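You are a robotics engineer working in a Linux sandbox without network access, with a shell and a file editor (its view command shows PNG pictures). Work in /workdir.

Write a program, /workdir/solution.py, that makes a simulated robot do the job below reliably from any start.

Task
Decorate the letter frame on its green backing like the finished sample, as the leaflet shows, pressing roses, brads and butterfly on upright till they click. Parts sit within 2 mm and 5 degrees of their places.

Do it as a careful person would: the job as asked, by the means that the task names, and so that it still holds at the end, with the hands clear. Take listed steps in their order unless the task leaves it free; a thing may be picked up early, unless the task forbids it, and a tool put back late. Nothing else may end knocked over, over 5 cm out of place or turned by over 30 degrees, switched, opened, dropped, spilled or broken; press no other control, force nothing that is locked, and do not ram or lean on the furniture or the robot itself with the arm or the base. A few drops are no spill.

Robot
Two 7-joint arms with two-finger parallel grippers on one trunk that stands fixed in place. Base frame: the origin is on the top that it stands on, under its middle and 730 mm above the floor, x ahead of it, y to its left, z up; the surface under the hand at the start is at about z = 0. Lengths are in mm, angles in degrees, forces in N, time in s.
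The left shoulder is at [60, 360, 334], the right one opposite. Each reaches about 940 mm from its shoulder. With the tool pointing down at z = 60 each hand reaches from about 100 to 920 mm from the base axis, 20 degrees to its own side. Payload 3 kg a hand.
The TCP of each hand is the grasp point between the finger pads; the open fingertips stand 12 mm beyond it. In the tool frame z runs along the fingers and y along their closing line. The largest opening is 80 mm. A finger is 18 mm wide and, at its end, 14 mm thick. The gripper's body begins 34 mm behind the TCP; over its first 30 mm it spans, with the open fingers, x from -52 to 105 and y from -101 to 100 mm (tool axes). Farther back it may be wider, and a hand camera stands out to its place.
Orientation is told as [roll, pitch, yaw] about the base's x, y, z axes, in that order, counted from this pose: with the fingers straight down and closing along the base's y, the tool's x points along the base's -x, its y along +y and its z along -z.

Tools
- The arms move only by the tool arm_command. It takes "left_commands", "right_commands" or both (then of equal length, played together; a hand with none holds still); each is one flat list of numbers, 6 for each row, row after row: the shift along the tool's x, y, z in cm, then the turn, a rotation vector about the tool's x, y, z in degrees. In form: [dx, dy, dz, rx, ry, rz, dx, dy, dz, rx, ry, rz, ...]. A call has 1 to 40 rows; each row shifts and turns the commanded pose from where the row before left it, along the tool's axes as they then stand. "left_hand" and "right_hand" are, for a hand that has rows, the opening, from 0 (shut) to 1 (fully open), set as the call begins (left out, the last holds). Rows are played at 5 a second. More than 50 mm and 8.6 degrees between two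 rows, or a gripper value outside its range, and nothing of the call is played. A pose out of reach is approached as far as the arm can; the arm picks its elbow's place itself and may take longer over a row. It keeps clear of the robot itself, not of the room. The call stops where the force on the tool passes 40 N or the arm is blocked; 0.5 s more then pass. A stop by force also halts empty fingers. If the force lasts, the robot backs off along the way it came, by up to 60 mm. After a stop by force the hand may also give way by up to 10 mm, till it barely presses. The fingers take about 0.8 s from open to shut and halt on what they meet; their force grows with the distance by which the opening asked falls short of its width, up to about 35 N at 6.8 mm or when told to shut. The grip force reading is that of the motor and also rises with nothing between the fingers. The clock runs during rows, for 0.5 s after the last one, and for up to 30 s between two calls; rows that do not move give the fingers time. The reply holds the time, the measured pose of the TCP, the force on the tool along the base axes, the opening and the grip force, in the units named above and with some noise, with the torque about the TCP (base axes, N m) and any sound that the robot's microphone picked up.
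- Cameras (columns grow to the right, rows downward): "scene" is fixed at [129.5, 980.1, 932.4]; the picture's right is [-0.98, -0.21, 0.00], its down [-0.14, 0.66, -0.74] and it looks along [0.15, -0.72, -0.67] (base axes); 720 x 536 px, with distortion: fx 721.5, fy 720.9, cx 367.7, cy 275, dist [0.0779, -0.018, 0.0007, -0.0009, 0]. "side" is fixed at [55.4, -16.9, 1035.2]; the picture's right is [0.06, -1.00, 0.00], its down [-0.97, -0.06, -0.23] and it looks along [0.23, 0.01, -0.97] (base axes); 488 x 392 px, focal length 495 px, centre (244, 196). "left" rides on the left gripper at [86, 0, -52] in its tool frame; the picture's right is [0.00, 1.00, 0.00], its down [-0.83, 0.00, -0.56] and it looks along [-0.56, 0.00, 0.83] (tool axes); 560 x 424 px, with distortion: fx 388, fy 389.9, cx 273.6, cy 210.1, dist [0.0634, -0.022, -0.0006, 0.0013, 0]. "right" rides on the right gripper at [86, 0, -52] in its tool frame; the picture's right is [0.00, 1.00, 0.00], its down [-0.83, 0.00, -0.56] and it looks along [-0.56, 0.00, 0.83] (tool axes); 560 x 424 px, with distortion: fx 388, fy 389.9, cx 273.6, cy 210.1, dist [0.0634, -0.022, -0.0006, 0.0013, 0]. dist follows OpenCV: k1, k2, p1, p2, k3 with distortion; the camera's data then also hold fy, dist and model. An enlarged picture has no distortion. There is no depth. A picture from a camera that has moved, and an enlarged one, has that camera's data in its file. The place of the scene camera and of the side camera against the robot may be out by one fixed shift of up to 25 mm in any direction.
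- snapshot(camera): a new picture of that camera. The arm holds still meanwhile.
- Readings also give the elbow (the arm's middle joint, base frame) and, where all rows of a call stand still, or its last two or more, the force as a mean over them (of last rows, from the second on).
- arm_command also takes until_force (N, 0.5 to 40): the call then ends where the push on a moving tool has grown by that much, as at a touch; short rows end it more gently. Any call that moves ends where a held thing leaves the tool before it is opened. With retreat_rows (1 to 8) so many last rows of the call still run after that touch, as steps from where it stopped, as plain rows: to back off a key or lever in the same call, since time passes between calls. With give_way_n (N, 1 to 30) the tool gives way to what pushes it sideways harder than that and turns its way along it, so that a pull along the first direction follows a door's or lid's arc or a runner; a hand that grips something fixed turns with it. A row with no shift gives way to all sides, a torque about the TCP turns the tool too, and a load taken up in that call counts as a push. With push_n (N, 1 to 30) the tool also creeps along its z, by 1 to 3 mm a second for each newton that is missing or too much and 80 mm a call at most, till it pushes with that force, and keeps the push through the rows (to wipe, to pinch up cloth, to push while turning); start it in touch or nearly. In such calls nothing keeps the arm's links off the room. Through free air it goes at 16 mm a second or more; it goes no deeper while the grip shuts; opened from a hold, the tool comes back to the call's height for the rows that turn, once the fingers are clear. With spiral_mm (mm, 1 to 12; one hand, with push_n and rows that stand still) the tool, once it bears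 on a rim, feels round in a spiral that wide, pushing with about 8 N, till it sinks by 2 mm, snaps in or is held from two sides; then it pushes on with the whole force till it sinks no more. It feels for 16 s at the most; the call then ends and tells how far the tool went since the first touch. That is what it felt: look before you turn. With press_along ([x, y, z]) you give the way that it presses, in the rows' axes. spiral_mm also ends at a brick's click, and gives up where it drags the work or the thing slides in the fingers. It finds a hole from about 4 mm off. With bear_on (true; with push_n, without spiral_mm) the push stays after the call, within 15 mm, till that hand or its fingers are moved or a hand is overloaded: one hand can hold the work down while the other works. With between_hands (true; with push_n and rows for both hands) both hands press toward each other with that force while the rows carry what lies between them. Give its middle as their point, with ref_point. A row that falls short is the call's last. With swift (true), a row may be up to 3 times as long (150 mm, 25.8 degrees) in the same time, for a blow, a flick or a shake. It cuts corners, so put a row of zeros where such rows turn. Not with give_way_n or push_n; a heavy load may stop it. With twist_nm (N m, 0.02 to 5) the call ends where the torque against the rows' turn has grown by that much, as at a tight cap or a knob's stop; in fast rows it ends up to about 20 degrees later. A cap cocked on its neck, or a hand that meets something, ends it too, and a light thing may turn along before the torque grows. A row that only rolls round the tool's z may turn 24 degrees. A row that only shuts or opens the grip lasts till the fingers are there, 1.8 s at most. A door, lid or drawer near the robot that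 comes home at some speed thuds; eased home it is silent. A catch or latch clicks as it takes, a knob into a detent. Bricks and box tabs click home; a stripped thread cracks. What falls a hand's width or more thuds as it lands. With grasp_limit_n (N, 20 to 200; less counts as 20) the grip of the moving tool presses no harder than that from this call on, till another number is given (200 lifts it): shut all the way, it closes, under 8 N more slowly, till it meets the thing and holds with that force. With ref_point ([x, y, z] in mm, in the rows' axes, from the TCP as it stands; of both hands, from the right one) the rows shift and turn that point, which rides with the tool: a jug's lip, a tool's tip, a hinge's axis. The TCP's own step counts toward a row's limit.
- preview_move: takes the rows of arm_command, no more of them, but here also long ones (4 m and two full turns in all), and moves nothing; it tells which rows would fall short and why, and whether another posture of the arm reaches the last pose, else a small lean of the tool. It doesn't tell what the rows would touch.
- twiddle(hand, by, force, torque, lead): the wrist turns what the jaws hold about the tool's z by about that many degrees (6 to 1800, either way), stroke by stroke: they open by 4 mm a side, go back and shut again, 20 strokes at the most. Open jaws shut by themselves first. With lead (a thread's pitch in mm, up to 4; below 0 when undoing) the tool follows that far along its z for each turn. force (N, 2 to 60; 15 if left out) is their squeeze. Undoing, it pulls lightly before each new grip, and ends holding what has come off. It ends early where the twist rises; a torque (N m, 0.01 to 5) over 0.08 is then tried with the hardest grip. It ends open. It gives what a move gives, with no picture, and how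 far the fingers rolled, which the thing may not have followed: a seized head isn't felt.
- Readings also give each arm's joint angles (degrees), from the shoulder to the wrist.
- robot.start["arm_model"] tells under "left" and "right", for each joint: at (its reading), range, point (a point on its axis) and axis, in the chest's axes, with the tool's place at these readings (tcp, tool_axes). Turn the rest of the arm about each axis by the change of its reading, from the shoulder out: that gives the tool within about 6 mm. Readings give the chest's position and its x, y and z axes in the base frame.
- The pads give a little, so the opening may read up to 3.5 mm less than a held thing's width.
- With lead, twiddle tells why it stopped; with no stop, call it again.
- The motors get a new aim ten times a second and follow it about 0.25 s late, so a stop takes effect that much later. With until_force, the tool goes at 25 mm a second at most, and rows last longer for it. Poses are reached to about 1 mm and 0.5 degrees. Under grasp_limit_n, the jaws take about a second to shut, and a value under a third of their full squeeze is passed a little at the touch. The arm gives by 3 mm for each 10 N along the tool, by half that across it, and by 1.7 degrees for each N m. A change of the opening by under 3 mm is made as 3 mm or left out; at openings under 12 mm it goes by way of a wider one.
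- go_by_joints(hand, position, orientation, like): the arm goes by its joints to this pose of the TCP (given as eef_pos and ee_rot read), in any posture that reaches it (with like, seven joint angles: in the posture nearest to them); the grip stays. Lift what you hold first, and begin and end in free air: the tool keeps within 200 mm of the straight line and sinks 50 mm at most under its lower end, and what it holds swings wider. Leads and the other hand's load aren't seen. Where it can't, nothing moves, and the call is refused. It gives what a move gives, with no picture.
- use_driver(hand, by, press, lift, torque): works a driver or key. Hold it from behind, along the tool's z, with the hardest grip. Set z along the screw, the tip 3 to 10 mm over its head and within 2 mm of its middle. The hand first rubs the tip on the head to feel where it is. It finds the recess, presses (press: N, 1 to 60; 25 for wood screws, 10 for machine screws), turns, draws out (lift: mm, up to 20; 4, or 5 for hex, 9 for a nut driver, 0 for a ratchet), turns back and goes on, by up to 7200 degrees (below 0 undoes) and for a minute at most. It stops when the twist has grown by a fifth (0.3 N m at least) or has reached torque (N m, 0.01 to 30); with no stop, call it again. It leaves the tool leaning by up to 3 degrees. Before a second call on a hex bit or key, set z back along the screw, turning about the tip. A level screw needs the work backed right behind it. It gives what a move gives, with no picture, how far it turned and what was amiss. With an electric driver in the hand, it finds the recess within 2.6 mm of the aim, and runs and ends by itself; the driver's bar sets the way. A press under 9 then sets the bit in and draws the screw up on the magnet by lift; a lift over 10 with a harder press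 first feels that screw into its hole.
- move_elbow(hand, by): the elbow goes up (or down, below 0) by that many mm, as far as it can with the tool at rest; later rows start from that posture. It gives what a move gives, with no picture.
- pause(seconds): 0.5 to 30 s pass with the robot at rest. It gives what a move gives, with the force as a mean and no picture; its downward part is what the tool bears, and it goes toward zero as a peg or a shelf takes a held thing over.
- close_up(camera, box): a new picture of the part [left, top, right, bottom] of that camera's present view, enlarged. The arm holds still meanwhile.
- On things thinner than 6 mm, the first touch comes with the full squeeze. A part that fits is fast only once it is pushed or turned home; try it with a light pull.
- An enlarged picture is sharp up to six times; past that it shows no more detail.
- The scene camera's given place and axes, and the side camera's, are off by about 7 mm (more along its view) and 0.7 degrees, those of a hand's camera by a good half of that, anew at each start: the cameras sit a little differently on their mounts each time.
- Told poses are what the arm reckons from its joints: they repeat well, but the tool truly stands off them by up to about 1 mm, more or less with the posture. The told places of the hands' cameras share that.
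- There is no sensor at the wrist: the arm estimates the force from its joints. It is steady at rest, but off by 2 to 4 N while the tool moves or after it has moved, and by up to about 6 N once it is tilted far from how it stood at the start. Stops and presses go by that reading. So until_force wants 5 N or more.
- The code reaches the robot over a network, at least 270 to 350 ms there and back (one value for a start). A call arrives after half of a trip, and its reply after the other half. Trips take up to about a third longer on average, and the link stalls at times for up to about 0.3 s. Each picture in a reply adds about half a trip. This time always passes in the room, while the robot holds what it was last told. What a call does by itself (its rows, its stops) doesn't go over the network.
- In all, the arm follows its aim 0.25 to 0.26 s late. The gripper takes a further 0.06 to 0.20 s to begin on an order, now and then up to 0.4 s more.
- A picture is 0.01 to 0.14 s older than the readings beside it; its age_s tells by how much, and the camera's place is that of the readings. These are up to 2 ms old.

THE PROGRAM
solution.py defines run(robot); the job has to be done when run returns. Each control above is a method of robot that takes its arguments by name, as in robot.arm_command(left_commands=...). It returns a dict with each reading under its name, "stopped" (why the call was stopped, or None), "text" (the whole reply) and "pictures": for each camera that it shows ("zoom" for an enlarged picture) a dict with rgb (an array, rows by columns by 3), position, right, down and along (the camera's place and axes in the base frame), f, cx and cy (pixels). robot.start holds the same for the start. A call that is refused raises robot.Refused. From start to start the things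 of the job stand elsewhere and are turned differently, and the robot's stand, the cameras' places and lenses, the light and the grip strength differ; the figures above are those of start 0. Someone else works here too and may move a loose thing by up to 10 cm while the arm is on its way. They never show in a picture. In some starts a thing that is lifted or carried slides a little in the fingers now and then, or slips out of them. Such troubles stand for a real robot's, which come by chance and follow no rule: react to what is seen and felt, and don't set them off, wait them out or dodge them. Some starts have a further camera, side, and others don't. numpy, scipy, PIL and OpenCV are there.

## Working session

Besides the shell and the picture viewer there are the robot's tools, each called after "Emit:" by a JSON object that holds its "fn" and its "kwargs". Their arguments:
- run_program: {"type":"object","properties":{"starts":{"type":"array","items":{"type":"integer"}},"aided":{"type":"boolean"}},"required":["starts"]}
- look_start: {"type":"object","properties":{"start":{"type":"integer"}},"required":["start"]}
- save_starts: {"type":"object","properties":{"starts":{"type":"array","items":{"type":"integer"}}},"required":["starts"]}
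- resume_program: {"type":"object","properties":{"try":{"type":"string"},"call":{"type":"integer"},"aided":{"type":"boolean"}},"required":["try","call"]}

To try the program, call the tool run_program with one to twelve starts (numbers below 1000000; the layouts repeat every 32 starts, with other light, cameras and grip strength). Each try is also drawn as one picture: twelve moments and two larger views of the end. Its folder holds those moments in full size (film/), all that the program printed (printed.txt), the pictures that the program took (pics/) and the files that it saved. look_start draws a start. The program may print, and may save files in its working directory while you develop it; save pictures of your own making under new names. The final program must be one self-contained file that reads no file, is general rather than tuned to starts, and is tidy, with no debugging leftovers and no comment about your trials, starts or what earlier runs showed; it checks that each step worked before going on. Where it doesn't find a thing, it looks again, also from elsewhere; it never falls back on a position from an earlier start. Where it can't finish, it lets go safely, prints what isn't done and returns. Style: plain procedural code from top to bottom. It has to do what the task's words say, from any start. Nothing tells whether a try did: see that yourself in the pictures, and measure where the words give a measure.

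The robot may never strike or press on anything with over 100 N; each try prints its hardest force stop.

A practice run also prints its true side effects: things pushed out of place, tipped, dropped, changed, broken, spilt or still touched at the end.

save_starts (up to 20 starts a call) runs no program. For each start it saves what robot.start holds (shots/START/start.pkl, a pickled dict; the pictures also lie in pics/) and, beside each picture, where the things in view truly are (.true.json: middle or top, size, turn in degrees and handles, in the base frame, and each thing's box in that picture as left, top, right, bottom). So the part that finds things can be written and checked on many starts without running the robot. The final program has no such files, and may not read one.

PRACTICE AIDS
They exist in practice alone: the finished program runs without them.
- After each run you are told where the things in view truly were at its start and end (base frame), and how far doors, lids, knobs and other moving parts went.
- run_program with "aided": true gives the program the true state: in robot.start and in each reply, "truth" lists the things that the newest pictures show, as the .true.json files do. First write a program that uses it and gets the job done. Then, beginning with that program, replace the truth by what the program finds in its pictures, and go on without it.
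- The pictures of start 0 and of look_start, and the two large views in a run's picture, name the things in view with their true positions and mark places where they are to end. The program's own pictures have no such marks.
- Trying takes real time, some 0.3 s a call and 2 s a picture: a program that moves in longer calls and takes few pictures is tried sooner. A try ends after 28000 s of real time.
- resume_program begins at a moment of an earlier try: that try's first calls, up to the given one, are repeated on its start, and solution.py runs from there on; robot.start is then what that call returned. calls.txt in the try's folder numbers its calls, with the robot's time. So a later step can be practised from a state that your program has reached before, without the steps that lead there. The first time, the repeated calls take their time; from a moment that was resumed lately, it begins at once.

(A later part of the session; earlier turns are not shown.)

```bash
cd /workdir && cat src/00_head.py src/10_arm.py
```

```text
"""Decorates the letter frame: finds the parts with the hand cameras and sets them on their pegs in the leaflet's order."""
import re
from itertools import product
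from types import SimpleNamespace

import cv2
import numpy as np
from numpy.linalg import norm
from scipy.interpolate import CubicSpline
from scipy.optimize import least_squares
from scipy.spatial.transform import Rotation


# ---------------------------------------------------------------- geometry

UP = np.array([0.0, 0.0, 1.0])
DOWN = np.diag([-1.0, 1.0, -1.0])


def turn(axis, degrees):
    """Rotation matrices about x, y or z (axis 0, 1, 2) for one angle or many."""
    a = np.radians(degrees)
    i, j = (axis + 1) % 3, (axis + 2) % 3
    R = np.zeros(np.shape(a) + (3, 3))
    R[..., axis, axis] = 1
    R[..., i, i] = R[..., j, j] = np.cos(a)
    R[..., j, i] = np.sin(a)
    R[..., i, j] = -np.sin(a)
    return R


def twist(vector):
    """Rotation matrix of a rotation vector in degrees."""
    return Rotation.from_rotvec(vector, degrees=True).as_matrix()


def twist_of(R):
    return Rotation.from_matrix(R).as_rotvec(degrees=True)


def tool_axes(yaw, lean=0.0, roll=0.0):
    """Tool pointing down; a positive lean tips it about its closing line, raising the camera."""
    return turn(2, yaw) @ turn(1, lean) @ turn(0, roll) @ DOWN


def wrap(degrees, period=360.0):
    return (degrees + period / 2) % period - period / 2


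def unit(v):
    return v / np.maximum(norm(v, axis=-1, keepdims=True), 1e-9)


def heading(v):
    return np.degrees(np.arctan2(v[1], v[0]))


def within(points, width, height, u=0.0, v=0.0):
    return (abs(points[..., 0] - u) < width / 2) & (abs(points[..., 1] - v) < height / 2)


def tilt_of(R):
    return np.degrees(np.arctan2(norm(R[:2, 2]), R[2, 2]))


# ---------------------------------------------------------------- the arms' model

HANDS = ("left", "right")
OTHER = {"left": "right", "right": "left"}
MIRROR = {"left": -1.0, "right": 1.0}
SHOULDER = {"left": np.array([60.0, 360.0, 334.0]), "right": np.array([60.0, -360.0, 334.0])}
LINKS = [(0, 0, 0), (0, 0, -90), (0, 316, 90), (82.5, 0, 90), (-82.5, 384, -90), (0, 0, 90), (88, 0, 90)]
JOINT_LOW = np.array([-164.0, -99, -164, 6, -125, -12, -209])
JOINT_HIGH = np.array([164.0, 99, 164, 169, 125, 179, 119])
REST = np.array([0.0, -42, 0, 115, 0, 107, 0])
LEVERS = np.array([300.0, 300, 300, 1, 1, 1])

# Balls that cover an arm: link, centre in that link's axes, radius. Link 7 is the tool.
ARM_BALLS = np.array(
    [(1, 0, 0, z, 62) for z in (-65, 0, 65)]
    + [(2, 0, 0, z, 60) for z in (-230, -170, -110)] + [(2, 35, 35, -55, 58)]
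    + [(3, 0, 0, z, 60) for z in (-52, 0, 52)] + [(3, -45, 45, 30, 58)]
    + [(4, 0, 0, -285, 60), (4, 0, 15, -225, 58), (4, 0, 60, -165, 40), (4, 0, 80, -115, 32),
       (4, 0, 80, -65, 38), (4, 0, 65, 0, 54), (4, 0, 0, 0, 54)]
    + [(6, 0, 0, z, 47) for z in (-35, 5, 45, 70)] + [(6, 38, 38, 80, 26), (6, 50, 50, 80, 22)], float)
TOOL_BALLS = np.array(
    [(7, 0, y, z, 25) for y in (-80, -48, -16, 16, 48, 80) for z in (-58, -98)]
    + [(7, -36, 0, -58, 21), (7, 55, 0, -74, 12), (7, 87, 0, -54, 20)], float)
NO_LOAD = np.zeros((0, 5))
FINGERTIP = 12.0


def link_frames(hand, joints):
    """Origins and axes of the seven links and the tool for each row of joint readings."""
    s = MIRROR[hand]
    q = np.atleast_2d(joints) * [s, 1, s, -1, s, -1, s] + [0, 0, 0, 0, 0, 180, 45 * s]
    p, R = np.tile(SHOULDER[hand], (len(q), 1)), np.tile(np.eye(3), (len(q), 1, 1))
    origins, axes = [], []
    for i, (a, d, alpha) in enumerate(LINKS):
        p = p + R[:, :, 0] * a
        R = R @ turn(0, alpha) @ turn(2, q[:, i])
        p = p + R[:, :, 2] * d
        origins.append(p)
        axes.append(R)
    origins.append(p + R[:, :, 2] * 207)
    axes.append(R @ turn(2, 180 - 45 * s))
    return np.stack(origins, 1), np.stack(axes, 1)


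def postures(hand, p, R, step=6.0):
    """All joint readings that put the tool at this pose, the last joint taken in steps."""
    s = MIRROR[hand]
    q7 = np.arange(-162, 163, step)
    R6 = R @ turn(2, 45 * s - 180 - q7) @ turn(0, -90)
    v = SHOULDER[hand] - (p - 207 * R[:, 2] - 88 * R6[:, :, 0])
    upper, fore = np.hypot(316, 82.5), np.hypot(384, 82.5)
    bend = (upper ** 2 + fore ** 2 - (v * v).sum(1)) / (2 * upper * fore)
    q4 = np.arccos(np.clip(bend, -1, 1)) - np.arctan(82.5 / 316) - np.arctan(82.5 / 384) - np.pi
    across = np.sign(82.5 - 82.5 * np.cos(q4) - 316 * np.sin(q4))
    v6 = np.einsum("nij,ni->nj", R6, v)
    along = (82.5 * np.sin(q4) - 316 * np.cos(q4) - 384) / np.hypot(v6[:, 0], v6[:, 1])
    ok = (abs(bend) < 1) & (abs(along) < 1)
    q4, q7, R6, v, v6, across, along = (a[ok] for a in (np.degrees(q4), q7, R6, v, v6, across, along))
    found = []
    for wrist in (1, -1):
        q6 = np.degrees(np.arctan2(v6[:, 0], v6[:, 1]) + wrist * np.arccos(along))
        R5 = R6 @ turn(2, -q6) @ turn(0, -90)
        v5 = np.einsum("nij,ni->jn", R5, v)
        q5 = -np.degrees(np.arctan2(v5[1] * across, v5[0] * across))
        R3 = R5 @ turn(2, -q5) @ turn(0, 90) @ turn(2, -q4) @ turn(0, -90)
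        for e in (1, -1):
            q1 = np.degrees(np.arctan2(e * R3[:, 1, 2], e * R3[:, 0, 2]))
            q2 = e * np.degrees(np.arccos(np.clip(R3[:, 2, 2], -1, 1)))
            q3 = np.degrees(np.arctan2(e * R3[:, 2, 1], -e * R3[:, 2, 0]))
            found.append(np.c_[s * q1, q2, s * q3, -q4, s * q5, wrap(180 - q6), s * q7 - 45])
    J = np.concatenate(found)
    return J[((J > JOINT_LOW + 1) & (J < JOINT_HIGH - 1)).all(1)]


def ball_centres(hand, joints, balls):
    origins, axes = link_frames(hand, joints)
    link = balls[:, 0].astype(int)
    return origins[:, link] + np.einsum("nkij,kj->nki", axes[:, link], balls[:, 1:4])


def box_distance(c, low, high):
    return norm(np.maximum(np.maximum(np.subtract(low, c), c - high), 0), axis=-1)


def room_distance(job, c):
    """Distance of points from the walls, the cupboard, the leaflet and sample, the pole and the fixed cameras."""
    x, y, z = c[..., 0], c[..., 1], c[..., 2]
    middle = job.backing.p[1]
    display = np.maximum.reduce([(520 + 0.5 * z - x) / 1.118, z - 272, y - middle - 370])
    rise = np.maximum(z - 120, 0)
    pole = np.hypot(x + 0.09 * rise, y) - 22 - 0.2 * rise
    foot = np.minimum(box_distance(c, (-125, -30, 85), (72, 30, 122)), np.maximum(np.hypot(x, y) - 47, z - 90))
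    chair = np.maximum(x + 170, z - 260)
    cameras = [norm(c - place, axis=-1) - 60 for place in job.fixed_cameras]
    cupboard = np.hypot(np.maximum(495 - x, 0), np.maximum(825 - z, 0))
    bracket = np.maximum(0.63 * (750 - x) + 0.776 * (715 - z), 560 - x)
    return np.minimum.reduce([745 - x, y - middle + 625, display, pole, foot, chair, cupboard, bracket] + cameras)


def column_distance(hand, c):
    """Distance of points from the space round an arm's foot and column that the controller keeps free."""
    r = np.hypot(c[..., 0] - 60, c[..., 1] - 0.99 * SHOULDER[hand][1])
    drums = [np.stack([r - radius, c[..., 2] - top]) for radius, top in ((102, 95), (91, 146), (70, 300))]
    return np.min([np.minimum(d.max(0), 0) + norm(np.maximum(d, 0), axis=0) for d in drums], 0)


def ball_gaps(a, a_radius, b, b_radius):
    """The least gap between two sets of balls, in each posture."""
    squared = (a * a).sum(2)[:, :, None] + (b * b).sum(2)[:, None] - 2 * a @ b.transpose(0, 2, 1)
    return (np.sqrt(np.maximum(squared, 0)) - a_radius[:, None] - b_radius).min((1, 2))


def other_arm_gaps(hand, centres, radius, other):
    """The gap from an arm's balls to the berth that is kept round the other arm; it is widest at the shoulder."""
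    balls = np.r_[ARM_BALLS, TOOL_BALLS]
    return ball_gaps(centres, radius, ball_centres(OTHER[hand], other, balls), balls[:, 4] + np.where(balls[:, 0] <= 2, 62, 30))


def clearance(job, hand, joints, floor=0.0, other=REST, opening=80.0):
    """Free space round an arm and its load in each posture: to the room, the other arm, itself and a level floor."""
    balls = np.r_[ARM_BALLS, TOOL_BALLS, [(7, 0, side * (opening / 2 + 6), 0, 13) for side in (-1, 0, 1)], job.load[hand]]
    link, radius = balls[:, 0], balls[:, 4]
    c = ball_centres(hand, joints, balls)
    fixed = np.minimum.reduce([room_distance(job, c), column_distance(OTHER[hand], c), c[..., 2] - floor])
    fixed[:, link >= 4] = np.minimum(fixed[:, link >= 4], column_distance(hand, c[:, link >= 4]))
    wrist, inner = (link >= 6) | (link == 4) & (balls[:, 3] > -100), link <= 2
    return np.minimum.reduce([(fixed - radius).min(1), other_arm_gaps(hand, c, radius, other),
                              ball_gaps(c[:, wrist], radius[wrist], c[:, inner], radius[inner])])


def jacobians(hand, joints):
    """How the tool shifts and turns for each radian of each joint's reading."""
    s = MIRROR[hand]
    origins, axes = link_frames(hand, joints)
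    spins = axes[:, :7, :, 2] * np.array([s, 1, s, -1, s, -1, s])[:, None]
    return np.concatenate([np.cross(spins, origins[:, 7:] - origins[:, :7]), spins], 2).transpose(0, 2, 1)


def strain(hand, joints):
    """How awkward each posture is: near a joint's end, near a singularity, or with the elbow swung out."""
    weakest = np.linalg.svd(jacobians(hand, joints) / LEVERS[:, None], compute_uv=False)[:, -1]
    room = np.minimum(joints - JOINT_LOW, JOINT_HIGH - joints) / [15, 12, 15, 18, 15, 12, 20]
    return (np.maximum(1 - room, 0) ** 2 @ [10, 10, 10, 5, 10, 10, 10] + 6 * np.maximum(1 - weakest / 0.2, 0) ** 2
            + (joints[:, 2] / 110) ** 2 + (joints[:, 4] / 160) ** 2 + (joints[:, 0] / 130) ** 2)
```

```bash
cd /workdir && cat src/20_motion.py src/30_pictures.py
```

```text
# ---------------------------------------------------------------- moving

CRUISE_FLOOR = 44.0
TOUCH = 8.0
STILL = [0.0] * 6
MOST_ROWS = 40


class Setback(Exception):
    """A step did not come off; the caller looks again and tries anew."""


def pose(job, hand):
    """The tool's measured place and axes."""
    turned = Rotation.from_euler("xyz", job.now[hand + "_ee_rot"], degrees=True).as_matrix()
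    return job.now[hand + "_eef_pos"] + job.bias[hand], turned @ DOWN


def joints_now(job, hand):
    return np.array(job.now[hand + "_joint angles"], float)


def opening_now(job, hand):
    return job.now[hand + "_opening"]


def forget(job, part):
    job.loose = [other for other in job.loose if other is not part]


def lose(job, part, where):
    """Notes that a part is no longer where it was, and where to look for it first."""
    forget(job, part)
    job.lost_at = np.r_[where[:2], 0]


def give_up_load(job):
    """Notes that the held part has left the fingers."""
    part, job.held, job.load[job.hand] = job.held, None, NO_LOAD
    lose(job, part, pose(job, job.hand)[0])
    raise Setback(f"the {part.kind} has slipped out of the fingers")


def loss_reported(job):
    return "left the tool" in str(job.now["stopped"])


def load_is_gone(job):
    """Whether the held part has left the fingers. A soft one is held too lightly to feel, so the camera decides."""
    part, opening = job.held, opening_now(job, job.hand)
    if KINDS[part.kind].soft:
        if loss_reported(job):
            sense_hold(job, firm_hold(part), part.share)
        return loss_reported(job) and part.share < 0.3
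    return loss_reported(job) or opening < 4 or opening < part.grip - 0.5 and job.now[job.hand + "_finger_force"] < 1


def command(job, hand, control, arguments):
    """Runs a control of the robot, listens for a part clicking on or popping off, and notices if the held part has gone."""
    try:
        job.now = control(**arguments)
    except job.robot.Refused as refusal:
        raise Setback(f"the arm refused a move: {refusal}") from None
    stopped = job.now["stopped"]
    for sound in re.findall("snap|click|pop", " ".join(re.findall("heard.*", job.now["text"]))):
        job.clicked = sound != "pop"
    if stopped or "out of reach" in job.now["text"] or norm(pose(job, hand)[0] - job.aim[hand][0]) > 20:
        job.aim[hand] = pose(job, hand)
    if job.held and hand == job.hand and load_is_gone(job):
        give_up_load(job)
    return stopped


def play(job, hand, rows, opening=None, **options):
    """One arm_command for one hand; gives the reason if it was stopped."""
    options[hand + "_commands"] = [float(v) for row in rows for v in row]
    if opening is not None:
        options[hand + "_hand"] = float(np.clip(opening / 80, 0, 1))
    return command(job, hand, job.robot.arm_command, options)


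def postures_along(job, hand, legs):
    """The postures in which the controller will follow straight legs; it turns the joints as little as it can."""
    way, (p0, R0) = [joints_now(job, hand)], pose(job, hand)
    for p, R, _ in legs:
        change = np.r_[p - p0, np.radians(twist_of(R @ R0.T))] / LEVERS
        count = int(norm(change) / 0.03) + 1
        for _ in range(count):
            step = np.linalg.lstsq(jacobians(hand, way[-1])[0] / LEVERS[:, None], change / count, rcond=0.005)[0]
            way.append(way[-1] + np.degrees(step))
        p0, R0 = p, R
    return np.array(way)


def arm_stays_clear(job, hand, legs):
    """Whether the arm's links keep off the room, the table and the other arm while the tool follows straight legs."""
    c, radius = ball_centres(hand, postures_along(job, hand, legs), ARM_BALLS), ARM_BALLS[:, 4]
    gaps = np.minimum((np.minimum(room_distance(job, c), c[..., 2] + 10) - radius).min(1),
                      other_arm_gaps(hand, c, radius, joints_now(job, OTHER[hand])) + 20)
    return gaps.min() > min(5, gaps[0] - 2)


def slide(job, hand, legs, rest=0, **options):
    """Moves the tool along straight legs, each given by the place and axes at its end and a speed."""
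    if not arm_stays_clear(job, hand, legs):
        raise Setback("the arm would brush against the room")
    rows = []
    for p, R, speed in legs:
        p0, R0 = job.aim[hand]
        spin = twist_of(R0.T @ R)
        count = int(np.ceil(max(norm(p - p0) / (0.2 * speed), norm(spin) / 8, 1)))
        rows += [np.r_[(R0 @ twist(spin * i / count)).T @ (p - p0) / count / 10, spin / count] for i in range(count)]
        job.aim[hand] = (p, R)
    rows += [STILL] * rest
    while len(rows) > MOST_ROWS:
        aim, first, rows = job.aim[hand], rows[:MOST_ROWS], rows[MOST_ROWS:]
        if play(job, hand, first, **options):
            return job.now["stopped"]
        job.aim[hand] = aim
    return play(job, hand, rows, **options)


def move(job, hand, p, R, **options):
    """A straight move through free air that has to arrive."""
    if slide(job, hand, [(p, R, 150)], 1, **options) and loss_reported(job):
        slide(job, hand, [(p, R, 150)], 1, **options)
    if job.now["stopped"] or norm(pose(job, hand)[0] - p) > 4:
        raise Setback("the arm did not get to its place")


def descend(job, hand, legs, near, **options):
    """Goes down along legs till the tool touches something; tells whether it did.

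    The force reading jumps at times, so a stop that is not near the end counts only if it comes twice at one place.
    """
    last = np.inf
    for _ in range(5):
        if not slide(job, hand, legs, until_force=TOUCH, **options):
            return False
        z = pose(job, hand)[0][2]
        if last - z < 1 or z - legs[-1][0][2] < near:
            break
        last, legs = z, [leg for leg in legs if leg[0][2] < z]
    return True


def between(a, b, step=4.0):
    return np.linspace(a, b, int(abs(b - a).max() / step) + 2)


def way_is_free(job, hand, a, b, needed):
    return clearance(job, hand, between(a, b), CRUISE_FLOOR - needed, joints_now(job, OTHER[hand])).min() >= needed


def find_way(job, hand, start, goal):
    """Postures to pass through from start to goal, all clear of the room and the robot."""
    other = joints_now(job, OTHER[hand])
    most = clearance(job, hand, np.array([start, goal]), 0, other).min()
    for needed, every in product((min(20, most - 2), min(8, most - 5)), (1, 4)):
        if way_is_free(job, hand, start, goal, needed):
            return [goal]
        share = job.random.uniform(0, 1, (600, 1))
        vias = start + share * (goal - start) + job.random.normal(0, 1, (600, 7)) * job.random.uniform(3, 35, (600, 1))
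        vias += job.random.uniform(0, 1, (600, 1)) ** 2 * (REST - vias) * [1, 1, 1, 1, 1, 1, 0]
        vias = np.clip(vias, JOINT_LOW + 8, JOINT_HIGH - 8)
        vias = vias[clearance(job, hand, vias, CRUISE_FLOOR, other) > 25]
        vias = vias[np.argsort(norm(vias - start, axis=1) + norm(vias - goal, axis=1))][::every][:100]
        outward, inward = [], []
        for via in vias:
            leaves, arrives = way_is_free(job, hand, start, via, needed), way_is_free(job, hand, via, goal, needed)
            if leaves and arrives:
                return [via, goal]
            if leaves or arrives:
                (outward if leaves else inward).append(via)
        for a in outward[:6]:
            for b in inward[:6]:
                if way_is_free(job, hand, a, b, needed):
                    return [a, b, goal]
    raise Setback("there is no free way for the arm")


def reach_by_joints(job, hand, p, R, posture):
    """Sends the arm by its joints to a pose; tells whether the controller took the order."""
    angles, before = Rotation.from_matrix(R @ DOWN).as_euler("xyz", degrees=True), job.now
    try:
        command(job, hand, job.robot.go_by_joints, {
            "hand": hand, "position": (p - job.bias[hand]).tolist(), "orientation": angles.tolist(), "like": posture.tolist()})
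    except Setback:
        if job.now is not before:
            raise
        return False
    job.aim[hand] = pose(job, hand) if job.now["stopped"] else (p, R)
    return True


def swing(job, hand, goal, target=None):
    """Takes the arm to a posture, in legs short enough to keep to the checked way.

    Where the controller will not go by the joints, the tool follows the same way by rows.
    """
    stops = [joints_now(job, hand)]
    for corner in find_way(job, hand, stops[0], goal):
        stops += list(between(stops[-1], corner, 75.0)[1:])
    for before, stop in zip(stops, stops[1:]):
        origins, axes = link_frames(hand, between(before, stop, 10.0)[1:])
        legs = [(p, R, 180) for p, R in zip(origins[:, 7], axes[:, 7])]
        if target and stop is stops[-1]:
            legs[-1] = (*target, 180)
        p, R, _ = legs[-1]
        if not reach_by_joints(job, hand, p, R, stop):
            slide(job, hand, legs, 1)
        elif loss_reported(job):
            reach_by_joints(job, hand, p, R, stop)
        if job.now["stopped"] or norm(pose(job, hand)[0] - p) > 8:
            raise Setback("the arm was stopped on its way")


def park(job, hand):
    if abs(joints_now(job, hand) - REST).max() > 5:
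        swing(job, hand, REST)


def best_posture(job, hand, p, R, near, floor=0.0, pull=1.0, opening=80.0):
    """The easiest posture for a tool pose, with a liking for those near a given one; and its cost."""
    J = postures(hand, p, R)
    if not len(J):
        return None, np.inf
    free = clearance(job, hand, J, floor, opening=opening)
    cost = strain(hand, J) + 6 * np.maximum(1 - free / 25, 0) ** 2 + 8 * np.maximum(3 - free, 0)
    elbow_room = room_distance(job, link_frames(hand, J)[0][:, 3]) - 60
    cost += pull * (norm(J - near, axis=1) / 150) ** 2 + 20 * np.maximum(1 - elbow_room / 90, 0) ** 2
    return J[np.argmin(cost)], cost.min()


def go_to(job, hand, p, R, posture):
    """Takes the tool through free air to a pose, after getting the other arm out of the way."""
    park(job, OTHER[hand])
    job.hand = hand
    swing(job, hand, posture, (p, R))
    play(job, hand, [STILL])
# ---------------------------------------------------------------- pictures

CAMERA_PLACE = np.array([86.0, 0.0, -52.0])
CAMERA_AXES = np.array([[0, 1, 0], [-1, 0, 0], [0, 0, 1]]) @ turn(1, 34.26)
FINGER_BLOCKS = [(-0.3, 15.5, -10, 13), (8, 22, -22, -6), (13, 29, -40, -16)]


def view_of(picture, fix, cast, tcp, opening):
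    """A picture with its camera's corrected place, the slopes of its colours and what the fingers hide."""
    R = twist(twist_of(np.array([picture[k] for k in ("right", "down", "along")], float).T @ CAMERA_AXES))
    view = SimpleNamespace(rgb=picture["rgb"], f=picture["f"], centre=np.array([picture["cx"], picture["cy"]]),
                           tool=(tcp, R), opening=opening, cast=cast, directions=None)
    view.tones = cv2.GaussianBlur(np.log(view.rgb.astype(np.float32) + 20), (0, 0), 0.9)
    view.slopes = [cv2.Sobel(view.tones, -1, dx, 1 - dx, scale=1 / 8) for dx in (1, 0)]
    view.grain = 0.008 + 1.5 * np.median(norm(view.slopes[0], axis=2))
    correct(view, fix)
    view.hidden = np.zeros(view.rgb.shape[:2], np.uint8)
    for side in (-1, 1):
        for inner, outer, back, front in FINGER_BLOCKS:
            block = [(x, side * (opening / 2 + y), z) for x in (-10, 10) for y in (inner, outer) for z in (back, front)]
            cv2.fillConvexPoly(view.hidden, cv2.convexHull(project(view, block @ R.T + tcp).astype(np.int32)), 1)
    return view


def correct(view, fix):
    """Applies a camera's mounting error: a shift and a turn, both in its own axes."""
    p, R = view.tool
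    view.position = p + R @ (CAMERA_PLACE + fix[:3] @ CAMERA_AXES)
    view.axes = twist(fix[3:]).T @ CAMERA_AXES @ R.T


def project(view, points):
    q = (points - view.position) @ view.axes.T
    return q[..., :2] / np.maximum(q[..., 2:], 1) * view.f + view.centre


def on_level(view, pixels, z):
    """Where the rays through these pixels meet a level plane."""
    rays = (pixels - view.centre) / view.f @ view.axes[:2] + view.axes[2]
    return view.position + rays * (z - view.position[2]) / rays[..., 2:]


def sample(image, pixels):
    """The image's values at a table of pixel places; zero outside it."""
    return cv2.remap(image, pixels.astype(np.float32), None, cv2.INTER_LINEAR)


def in_picture(view, pixels, margin=2):
    return ((pixels > margin) & (pixels < np.array(view.rgb.shape[1::-1]) - 1 - margin)).all(-1)


def photograph(job, hand, point=None, size=None):
    """A picture by a hand's camera: its whole view, or enlarged to show so many mm round a point."""
    box = np.array([0.0, 0, 560, 420])
    if point is not None:
        p, R = pose(job, hand)
        q = CAMERA_AXES @ (R.T @ (point - p) - CAMERA_PLACE)
        lens, fix = job.lens[hand], job.fix[hand]
        q = twist(fix[3:]).T @ (q - fix[:3])
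        half = np.clip(size / 2 * lens["f"] / q[2], 35, 210) * np.array([4 / 3, 1])
        middle = np.clip(q[:2] / q[2] * lens["f"] + [lens["cx"], lens["cy"]], half, [560, 424] - half)
        box = np.clip(np.r_[middle - half, middle + half], 0, [560, 424, 560, 424])
    picture = job.robot.close_up(camera=hand, box=box.tolist())["pictures"]["zoom"]
    return view_of(picture, job.fix[hand], job.cast[hand], pose(job, hand)[0], opening_now(job, hand))


def viewpoint(point, yaw, lean, slant, distance):
    """The tool's pose from which its camera sees a point from that far, slanted that much from the vertical."""
    R = tool_axes(yaw, lean)
    return point + distance * turn(2, yaw) @ turn(1, -slant) @ UP - R @ CAMERA_PLACE, R


def stand_to_see(job, hands, point, stances, yaws=range(0, 360, 30)):
    """Takes a camera to the handiest of these stances (lean, slant, distance; the first is liked best)."""
    choices = []
    for hand in hands:
        for rank, stance in enumerate(stances):
            for yaw in yaws:
                p, R = viewpoint(point, yaw, *stance)
                if min(room_distance(job, p), column_distance(hand, p)) > 15:
                    J, cost = best_posture(job, hand, p, R, joints_now(job, hand), CRUISE_FLOOR)
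                    choices.append((cost + 1.5 * rank, hand, yaw, J, p, R))
            if choices and min(c[0] for c in choices) < 1.5 * rank + 2.5:
                break
    for cost, hand, yaw, J, p, R in sorted(choices, key=lambda c: c[0])[:6]:
        if cost < 20:
            try:
                go_to(job, hand, p, R, J)
                return hand, yaw
            except Setback as trouble:
                print(f"Trying another viewpoint: {trouble}")
    raise Setback("no viewpoint can be reached")
```

```bash
cd /workdir && cat src/60_planning.py
```

```text
# ---------------------------------------------------------------- choosing a grip

HOVER, STATION = 45.0, 130.0
LEANS = (0, 25, 45, 49, 52, 54, -11, -22)
HOPELESS = 160.0


def way_out(R):
    """The direction in which open fingers leave a part: upward, within the plane of their pads."""
    return R @ unit((UP @ R - [0, 0, 1]) * [1, 0, 1])


def station(p, R):
    """The tool's place from which the camera looks down on a grip."""
    return p + STATION * way_out(R) - 15 * R[:, 0]


def hand_boxes(width, opening):
    """Boxes, in the tool's axes and to one side, that cover a finger between shut and open, and the gripper's body."""
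    near, far = width / 2, opening / 2
    return np.array([[(-9, near, -10), (9, far + 14, 12)], [(-10, near + 8, -22), (10, far + 22, -6)],
                     [(-10, near + 13, -40), (10, far + 29, -16)], [(-24, 0, -110), (24, 101, -34)],
                     [(-52, 0, -75), (-24, 17, -44.5)], [(66, 0, -75), (106, 21, -33)]])


def ground_gap(job, p, R, width, opening):
    """How far the hand's lowest corner stays over whatever surface lies under it, at a grip and just before it."""
    boxes = hand_boxes(width, opening)
    corners = np.array([(x, side * y, high[2]) for low, high in boxes for x in np.linspace(low[0], high[0], 4)
                        for y in np.linspace(low[1], high[1], 5) for side in (1, -1)]) @ R.T + p
    corners = corners[:, None] + np.outer((0, 3, 6), way_out(R))
    return (corners[..., 2] - level_at(job, corners, 2.0)).min()


def obstacles(job, but):
    """Points on all parts but one, and on the frame's pegs."""
    parts = [part for part in job.loose + seated_parts(job)[1:] if part is not but]
    points = [np.r_[SHAPES[part.kind].cloud[::2], SHAPES[part.kind].top[::2, :3]] @ part.R.T + part.p for part in parts]
    frame = job.seats[0].part
    return np.concatenate(points + [np.array(FRAME_PEGS) @ frame.R.T + frame.p if frame else np.zeros((0, 3))])


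def part_gap(points, p, R, width, opening):
    """How near the hand comes to these points, at a grip and on its way there."""
    points = points[(points[:, 2] > p[2] - 20) & (norm(points[:, :2] - p[:2], axis=1) < 130)]
    q = (points - p - np.array([0, 12, 24])[:, None, None] * way_out(R)) @ R
    q[..., 1] = abs(q[..., 1])
    return min(box_distance(q, low, high).min(initial=20.0) for low, high in hand_boxes(width, opening))


def crowding(gap):
    return 10 * max(1 - gap / 5, 0) ** 2 + 25 * (gap < 0.7)


def levelled(R):
    return twist(unit(np.cross(R[:, 2], UP)) * tilt_of(R)) @ R


def lift_for(job, p, R, width):
    """How far a grip has to be raised for the hand to stay off the ground."""
    return max(0.8 - ground_gap(job, p, R, width, width + 9), 0)


def raised(job, places, R, width, spare, cost, square=False):
    """A grip at the one of these places that has to be raised least; beyond so many spare mm it soon loses its hold."""
    lifts = [lift_for(job, p, R, width) for p in places]
    lift, index = min(lifts), np.argmin(lifts)
    cost += (index > 0) + lift / 2 + 20 * max(lift - spare, 0)
    return SimpleNamespace(p=places[index] + lift * UP, R=R, width=width, square=square, cost=cost)


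def lowest_edge(R, lean):
    """From the tool's place to the middle of the fingertips' lowest edge."""
    return R @ (-9 * np.clip(lean / 35, -1, 1), 0, FINGERTIP)


def grips_on_tipped(job, part):
    """Grips round the waist of a round part that lies tipped over, best of all across its axis."""
    spec = KINDS[part.kind]
    for angle, lean in product(range(0, 360, 15), LEANS):
        R, crosswise = tool_axes(heading(part.R[:, 2]) + angle, lean), angle % 180 == 0
        across = np.array([-0.5, 0.5]) * spec.grips[0][3] if crosswise else spec.shape.cloud @ part.R.T @ R[:, 1]
        middle = part.p + spec.waist * part.R[:, 2]
        middle += R[:, 1] * ((across.min() + across.max()) / 2 - (middle - part.p) @ R[:, 1])
        yield raised(job, [middle - R @ (-3, 0, 8)], R, np.ptp(across), 3.0, 2.0 * (not crosswise))


def usual_grips(job, part):
    """The grips that suit a kind of part, with the tool square to it or leaning, and tilted with it or level."""
    spec, flat = KINDS[part.kind], tilt_of(part.R) <= 13
    if spec.waist and not flat:
        yield from grips_on_tipped(job, part)
        if tilt_of(part.R) > 30:
            return
    for (u, v, angle, width), flip, lean in product(spec.grips, (-90, 90), LEANS):
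        for axes in [part.R] if flat else [part.R, levelled(part.R)]:
            R, square = axes @ tool_axes(angle + flip, lean), lean == 0 and flat
            level = spec.tips[1] if square else spec.tips[0]
            low_side = width / 2 * abs(R[:, 1] @ part.R[:, 2])
            p = part.p + part.R @ (u, v, level) - lowest_edge(R, lean) - low_side * UP
            places = [p + shift * R[:, 0] for shift in ((0, 4, -4) if square and spec.waist else (0,))]
            yield raised(job, places, R, width, spec.tips[2] - level, 3.0 * (axes is not part.R), square)


def pinch(points, places, R):
    """How the pads meet a part's points when they shut at each of these places.

    Gives the middle and the width along the closing line, how far inside the pads' rims they bear, and how far askew.
    """
    q = np.float32(points @ R) - np.float32(places @ R)[:, None]
    inside, rows = np.minimum(9 - abs(q[..., 0]), 11 - abs(q[..., 2] - 1)), np.arange(len(q))
    ends, bites, spots = [], [], []
    for side in (-1, 1):
        outward = np.where(inside > -1, side * q[..., 1], -99)
        ends.append(outward.max(1))
        bearing = inside - 10 * np.maximum(ends[-1][:, None] - outward - 0.6, 0)
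        bites.append(bearing.max(1))
        spots.append(q[rows, bearing.argmax(1), ::2])
    width = ends[0] + ends[1]
    return (ends[1] - ends[0]) / 2, width, np.minimum(*bites), norm(spots[0] - spots[1], axis=1) / np.maximum(width, 1)


def grips_by_form(job, part):
    """Grips worked out from a flat part's outline, for when it lies so that the usual ones are hard to get."""
    shape = SHAPES[part.kind]
    points = shape.walls @ part.R.T + part.p
    floor = np.r_[middle_of(part)[:2], points[:, 2].min() + 0.8]
    rolls, heights = ((0, -4, 4, -8, 8), (0, 4)) if tilt_of(part.R) > 3 else ((0,), (0,))
    for yaw, lean, roll, height in product(range(0, 360, 10), LEANS, rolls, heights):
        R = turn(2, yaw) @ turn(0, roll) @ tool_axes(0, lean)
        places = floor + height * UP + np.outer(np.arange(-shape.radius, shape.radius, 2), turn(2, yaw)[:, 0]) - lowest_edge(R, lean)
        middles, widths, bites, skews = pinch(points, places, R)
        for index in np.flatnonzero((bites > 2) & (skews < 0.3) & (widths > 8) & (widths < 68))[::1 if lean > 40 else 3]:
            p = places[index] + middles[index] * R[:, 1]
            p += UP * lift_for(job, p, R, widths[index])
            (middle,), (width,), (bite,), (skew,) = pinch(points, p[None], R)
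            if bite > 1.2 and skew < 0.3 and abs(width - widths[index]) < 1.5:
                off_middle = norm(((middle_of(part) - p - lowest_edge(R, lean)) @ R)[::2]) * (0.6 if KINDS[part.kind].soft else 0.15)
                cost = 4 + 6 * max(4 - bite, 0) ** 1.5 + 20 * skew + off_middle + 10 * (part_gap(points, p, R, width + 4, width + 9) < 1)
                yield SimpleNamespace(p=p + middle * R[:, 1], R=R, width=float(width), square=False, cost=cost)


def held_as(part, p, R):
    """A part's pose in the axes of a tool at this pose."""
    return (part.p - p) @ R, R.T @ part.R


def tool_for(hold, p, R):
    """The tool's pose that brings a part, held like this, to a pose."""
    return p - R @ hold[1].T @ hold[0], R @ hold[1].T


def seat_pose(job, seat):
    base = job.backing if seat.base == "backing" else job.seats[0].part
    return base.p + base.R @ seat.place, base.R


def righting(axis):
    """The lean that stands a held part up best, given its axis in the tool's axes, and the tilt that remains."""
    lean = np.clip(wrap(np.degrees(np.arctan2(axis[0], -axis[2])) - 15) + 15, -22, 52)
    return lean, np.degrees(np.arccos(np.clip(tool_axes(0, lean)[2] @ axis, -1, 1)))


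def resting_tilt(kind, tilt):
    """The tilt at which a part comes to rest when it is let go at this one."""
    topples = tilt > (27 if "rose" in kind else 40)
    return min([rest for rest in KINDS[kind].tipped if topples and rest > 35], key=lambda rest: abs(rest - tilt - 15), default=0)


def reach_cost(job, hand, p, R, width, near=REST):
    """How hard it is for an arm to work at a pose and at its station; and the posture for the station."""
    J, cost = best_posture(job, hand, p, R, near, -40, 0.3, width + 9)
    if cost > 100:
        return np.inf, None
    J, above = best_posture(job, hand, station(p, R), R, J, 0, 6, width + 9)
    return cost + above / 2, J


def cost_of(plan):
    return plan.cost


def alike(plan, hand, grip, degrees):
    return plan.hand == hand and np.trace(grip.R @ plan.R.T) > 1 + 2 * np.cos(np.radians(degrees))


def cheapest_plan(job, part, seat, grips, liked=None, liking=0.0):
    """The best hand and grip to take a part straight to its seat, or else to a free spot where it will lie better.

    Plans like a given one get a bonus, so that the choice does not waver with each new picture.
    """
    spec, points, goal = KINDS[part.kind], obstacles(job, part), seat_pose(job, seat)
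    plans = []
    for grip, hand in product([grip for grip in grips if grip.cost < 60], job.calibrated):
        hold = held_as(part, grip.p, grip.R)
        failures = sum(alike(failed, hand, grip, 12) and norm(failed.p - grip.p) < 12 for failed in job.failures)
        bonus = liking * alike(liked, hand, grip, 25) + 3 * alike(liked, hand, grip, 8) if liked else 0
        cost = grip.cost + (hand != job.hand) + 10 * failures - bonus
        tilt_left = righting(hold[1][:, 2])[1]
        in_vain = resting_tilt(part.kind, tilt_left) > max(tilt_of(part.R) - 20, 0)
        detour = 18 + 6 * seat.detours + tilt_left / 3 + (25 + liking) * in_vain
        plans.append(SimpleNamespace(**{**vars(grip), "cost": cost + detour}, hand=hand, turns=None))
        for spin in range(0, 360, max(spec.period, 30)) if grip.square else ():
            p, R = tool_for(hold, goal[0], goal[1] @ turn(2, spin))
            plans.append(SimpleNamespace(**{**vars(grip), "cost": cost}, hand=hand, turns=turn(2, spin), goal=(p, R)))
    best = SimpleNamespace(cost=HOPELESS, turns=None)
    for plan in sorted(plans, key=cost_of):
        if plan.cost < best.cost:
            plan.cost += crowding(part_gap(points, plan.p, plan.R, plan.width, plan.width + 9))
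        if plan.turns is not None and plan.cost < best.cost:
            plan.cost += crowding(part_gap(points, *plan.goal, plan.width, plan.width + 5))
        if plan.turns is not None and plan.cost < best.cost:
            plan.cost += reach_cost(job, plan.hand, *plan.goal, plan.width)[0]
        if plan.cost < best.cost:
            cost, plan.posture = reach_cost(job, plan.hand, plan.p, plan.R, plan.width)
            plan.cost += cost
            best = min(best, plan, key=cost_of)
    return best


def best_plan(job, part, seat, liked=None, liking=0.0):
    """The best plan with a usual grip or, if that is a poor one, with a grip by the part's form."""
    plans = [cheapest_plan(job, part, seat, usual_grips(job, part), liked, liking)]
    if not KINDS[part.kind].waist and part.kind != "frame" and plans[0].cost > 22 - liking:
        plans.append(cheapest_plan(job, part, seat, grips_by_form(job, part), liked, liking))
    best = min(plans, key=cost_of)
    if best.cost >= HOPELESS:
        lose(job, part, part.p)
        raise Setback(f"there is no way to grip the {part.kind}")
    return best


def hemmed_in(job, part, seat):
    """Whether a part lies so near an arm's foot that no grip on it is to be trusted."""
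    if part.kind == "frame" or min(column_distance(hand, middle_of(part)) for hand in HANDS) > 46:
        return False
    failures = sum(norm(failed.p - part.p) < 50 for failed in job.failures)
    kinds, limit = ([usual_grips], 110) if KINDS[part.kind].waist else ([usual_grips, grips_by_form], 38)
    return failures > seat.drags + 1 or all(cheapest_plan(job, part, seat, grips(job, part)).cost > limit for grips in kinds)


def drag_for(job, part):
    """The shift that takes a part farthest from the arms' feet, without pulling it against the mat's edge or other parts."""
    points, others = SHAPES[part.kind].cloud @ part.R.T + part.p, obstacles(job, part)

    def gain(shift):
        caught = level_at(job, points + shift) > np.maximum(level_at(job, points), points[:, 2] - 2)
        gap = norm(others[:, None, :2] - (points[::3] + shift)[:, :2], axis=2).min(initial=4.0)
        return min(column_distance(hand, middle_of(part) + shift) for hand in HANDS) - 30 * caught.any() + 2 * gap

    return max((length * job.backing.R @ turn(2, angle)[:, 0] for length in (20, 30) for angle in range(0, 360, 15)), key=gain)


def crown_of(part):
    """A point on top of a part, near its middle, for the fingertips to bear on."""
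    shape = SHAPES[part.kind]
    top = shape.cloud[shape.cloud[:, 2] > 2 * shape.middle[2] - 1, :2]
    spot = middle_of(part) + part.R[:, :2] @ top[norm(top - top[norm(top, axis=1).argmin()], axis=1) < 14].mean(0)
    points = shape.walls @ part.R.T + part.p
    return np.r_[spot[:2], points[norm(points[:, :2] - spot[:2], axis=1) < 10, 2].max()]


def way_to_drag(job, part):
    """The hand, the tool's axes, its place from the part's crown and the posture for dragging a part by a shift."""
    crown, shift, points, ways = crown_of(part), drag_for(job, part), obstacles(job, part), []
    outward = unit(min((crown - shoulder for shoulder in SHOULDER.values()), key=norm) * [1, 1, 0])
    for hand, yaw, lean, out in product(job.calibrated, range(-30, 31, 15), (45, 49, 52, 54), (0, 5)):
        R = tool_axes(heading(outward) + yaw, lean)
        p = crown + out * outward - lowest_edge(R, lean)
        cost, posture = reach_cost(job, hand, p, R, 0)
        cost += reach_cost(job, hand, p + shift, R, 0)[0] + 3 * out + 10 * lift_for(job, p - 3 * UP, R, 0)
        cost += sum(crowding(part_gap(points, place - 2 * UP, R, 0, 0)) for place in (p, p + shift))
        ways.append(SimpleNamespace(hand=hand, R=R, offset=p - crown, posture=posture, cost=cost))
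    return min(ways, key=cost_of)


def free_spots(job, part):
    """A few spots, well apart, where a part would lie on the mat with room round it."""
    shape = SHAPES[part.kind]
    spots = np.array([(u, v, -8) for u in range(-330, 331, 15) for v in range(-150, 121, 15)]) @ job.backing.R.T + job.backing.p
    rim = spots[:, None] + np.c_[circle(min(shape.radius, 110) + 22, count=16), np.zeros(16)]
    uneven = (level_at(job, rim) != 6).mean(1) + (level_at(job, spots) != 6)
    room = np.min([norm(spots - other.p, axis=1) - SHAPES[other.kind].radius for other in job.loose if other is not part]
                  + [np.full(len(spots), 200.0)], 0) - shape.radius
    leeway = np.min([column_distance(side, spots) - 50 for side in HANDS] + [room_distance(job, spots) + 40], 0)
    costs = 60 * uneven + np.maximum(50 - room, 0) / 2 + np.maximum(130 - leeway, 0) / 12 + norm(spots - middle_of(part), axis=1) / 200
    for _ in range(6):
        index = costs.argmin()
        yield spots[index], costs[index]
        costs = costs + 100 * (norm(spots - spots[index], axis=1) < 50)


def prospect(job, part, spot, R):
    """The cost of taking a part on to its seat once it has been let go over a spot, turned like this."""
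    seat = next(seat for seat in job.seats if seat.kind == part.kind and not seat.part)
    R = twist(unit(np.cross(UP, R[:, 2])) * (resting_tilt(part.kind, tilt_of(R)) - tilt_of(R))) @ R
    part.p, part.R = resting(SHAPES[part.kind], R, spot), R
    return cheapest_plan(job, part, seat, usual_grips(job, part)).cost


def way_to_lay_down(job, hand, part):
    """The tool's pose and the posture for laying the held part down, as upright as may be, and handy for the next grip."""
    shape, lean, width = SHAPES[part.kind], righting(part.hold[1][:, 2])[0], part.width
    points, ways = obstacles(job, part), []
    for (spot, cost), yaw in product(list(free_spots(job, part)), range(0, 360, 30)):
        R = tool_axes(yaw, lean)
        p = resting(shape, R @ part.hold[1], spot) - R @ part.hold[0]
        p = p + UP * (lift_for(job, p, R, width) + 0.3)
        reach, posture = reach_cost(job, hand, p, R, width, joints_now(job, hand))
        cost += reach + crowding(part_gap(points, p, R, width, width + 9))
        ways.append(SimpleNamespace(p=p, R=R, posture=posture, spot=spot, cost=cost))
    best = SimpleNamespace(cost=np.inf)
    for way in sorted(ways, key=cost_of)[:20]:
        if way.cost + 4 < best.cost:
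            way.cost += prospect(job, part, way.spot, way.R @ part.hold[1])
            best = min(best, way, key=cost_of)
    if best.cost == np.inf:
        raise Setback("there is no free spot within reach")
    return best.p, best.R, best.posture
```

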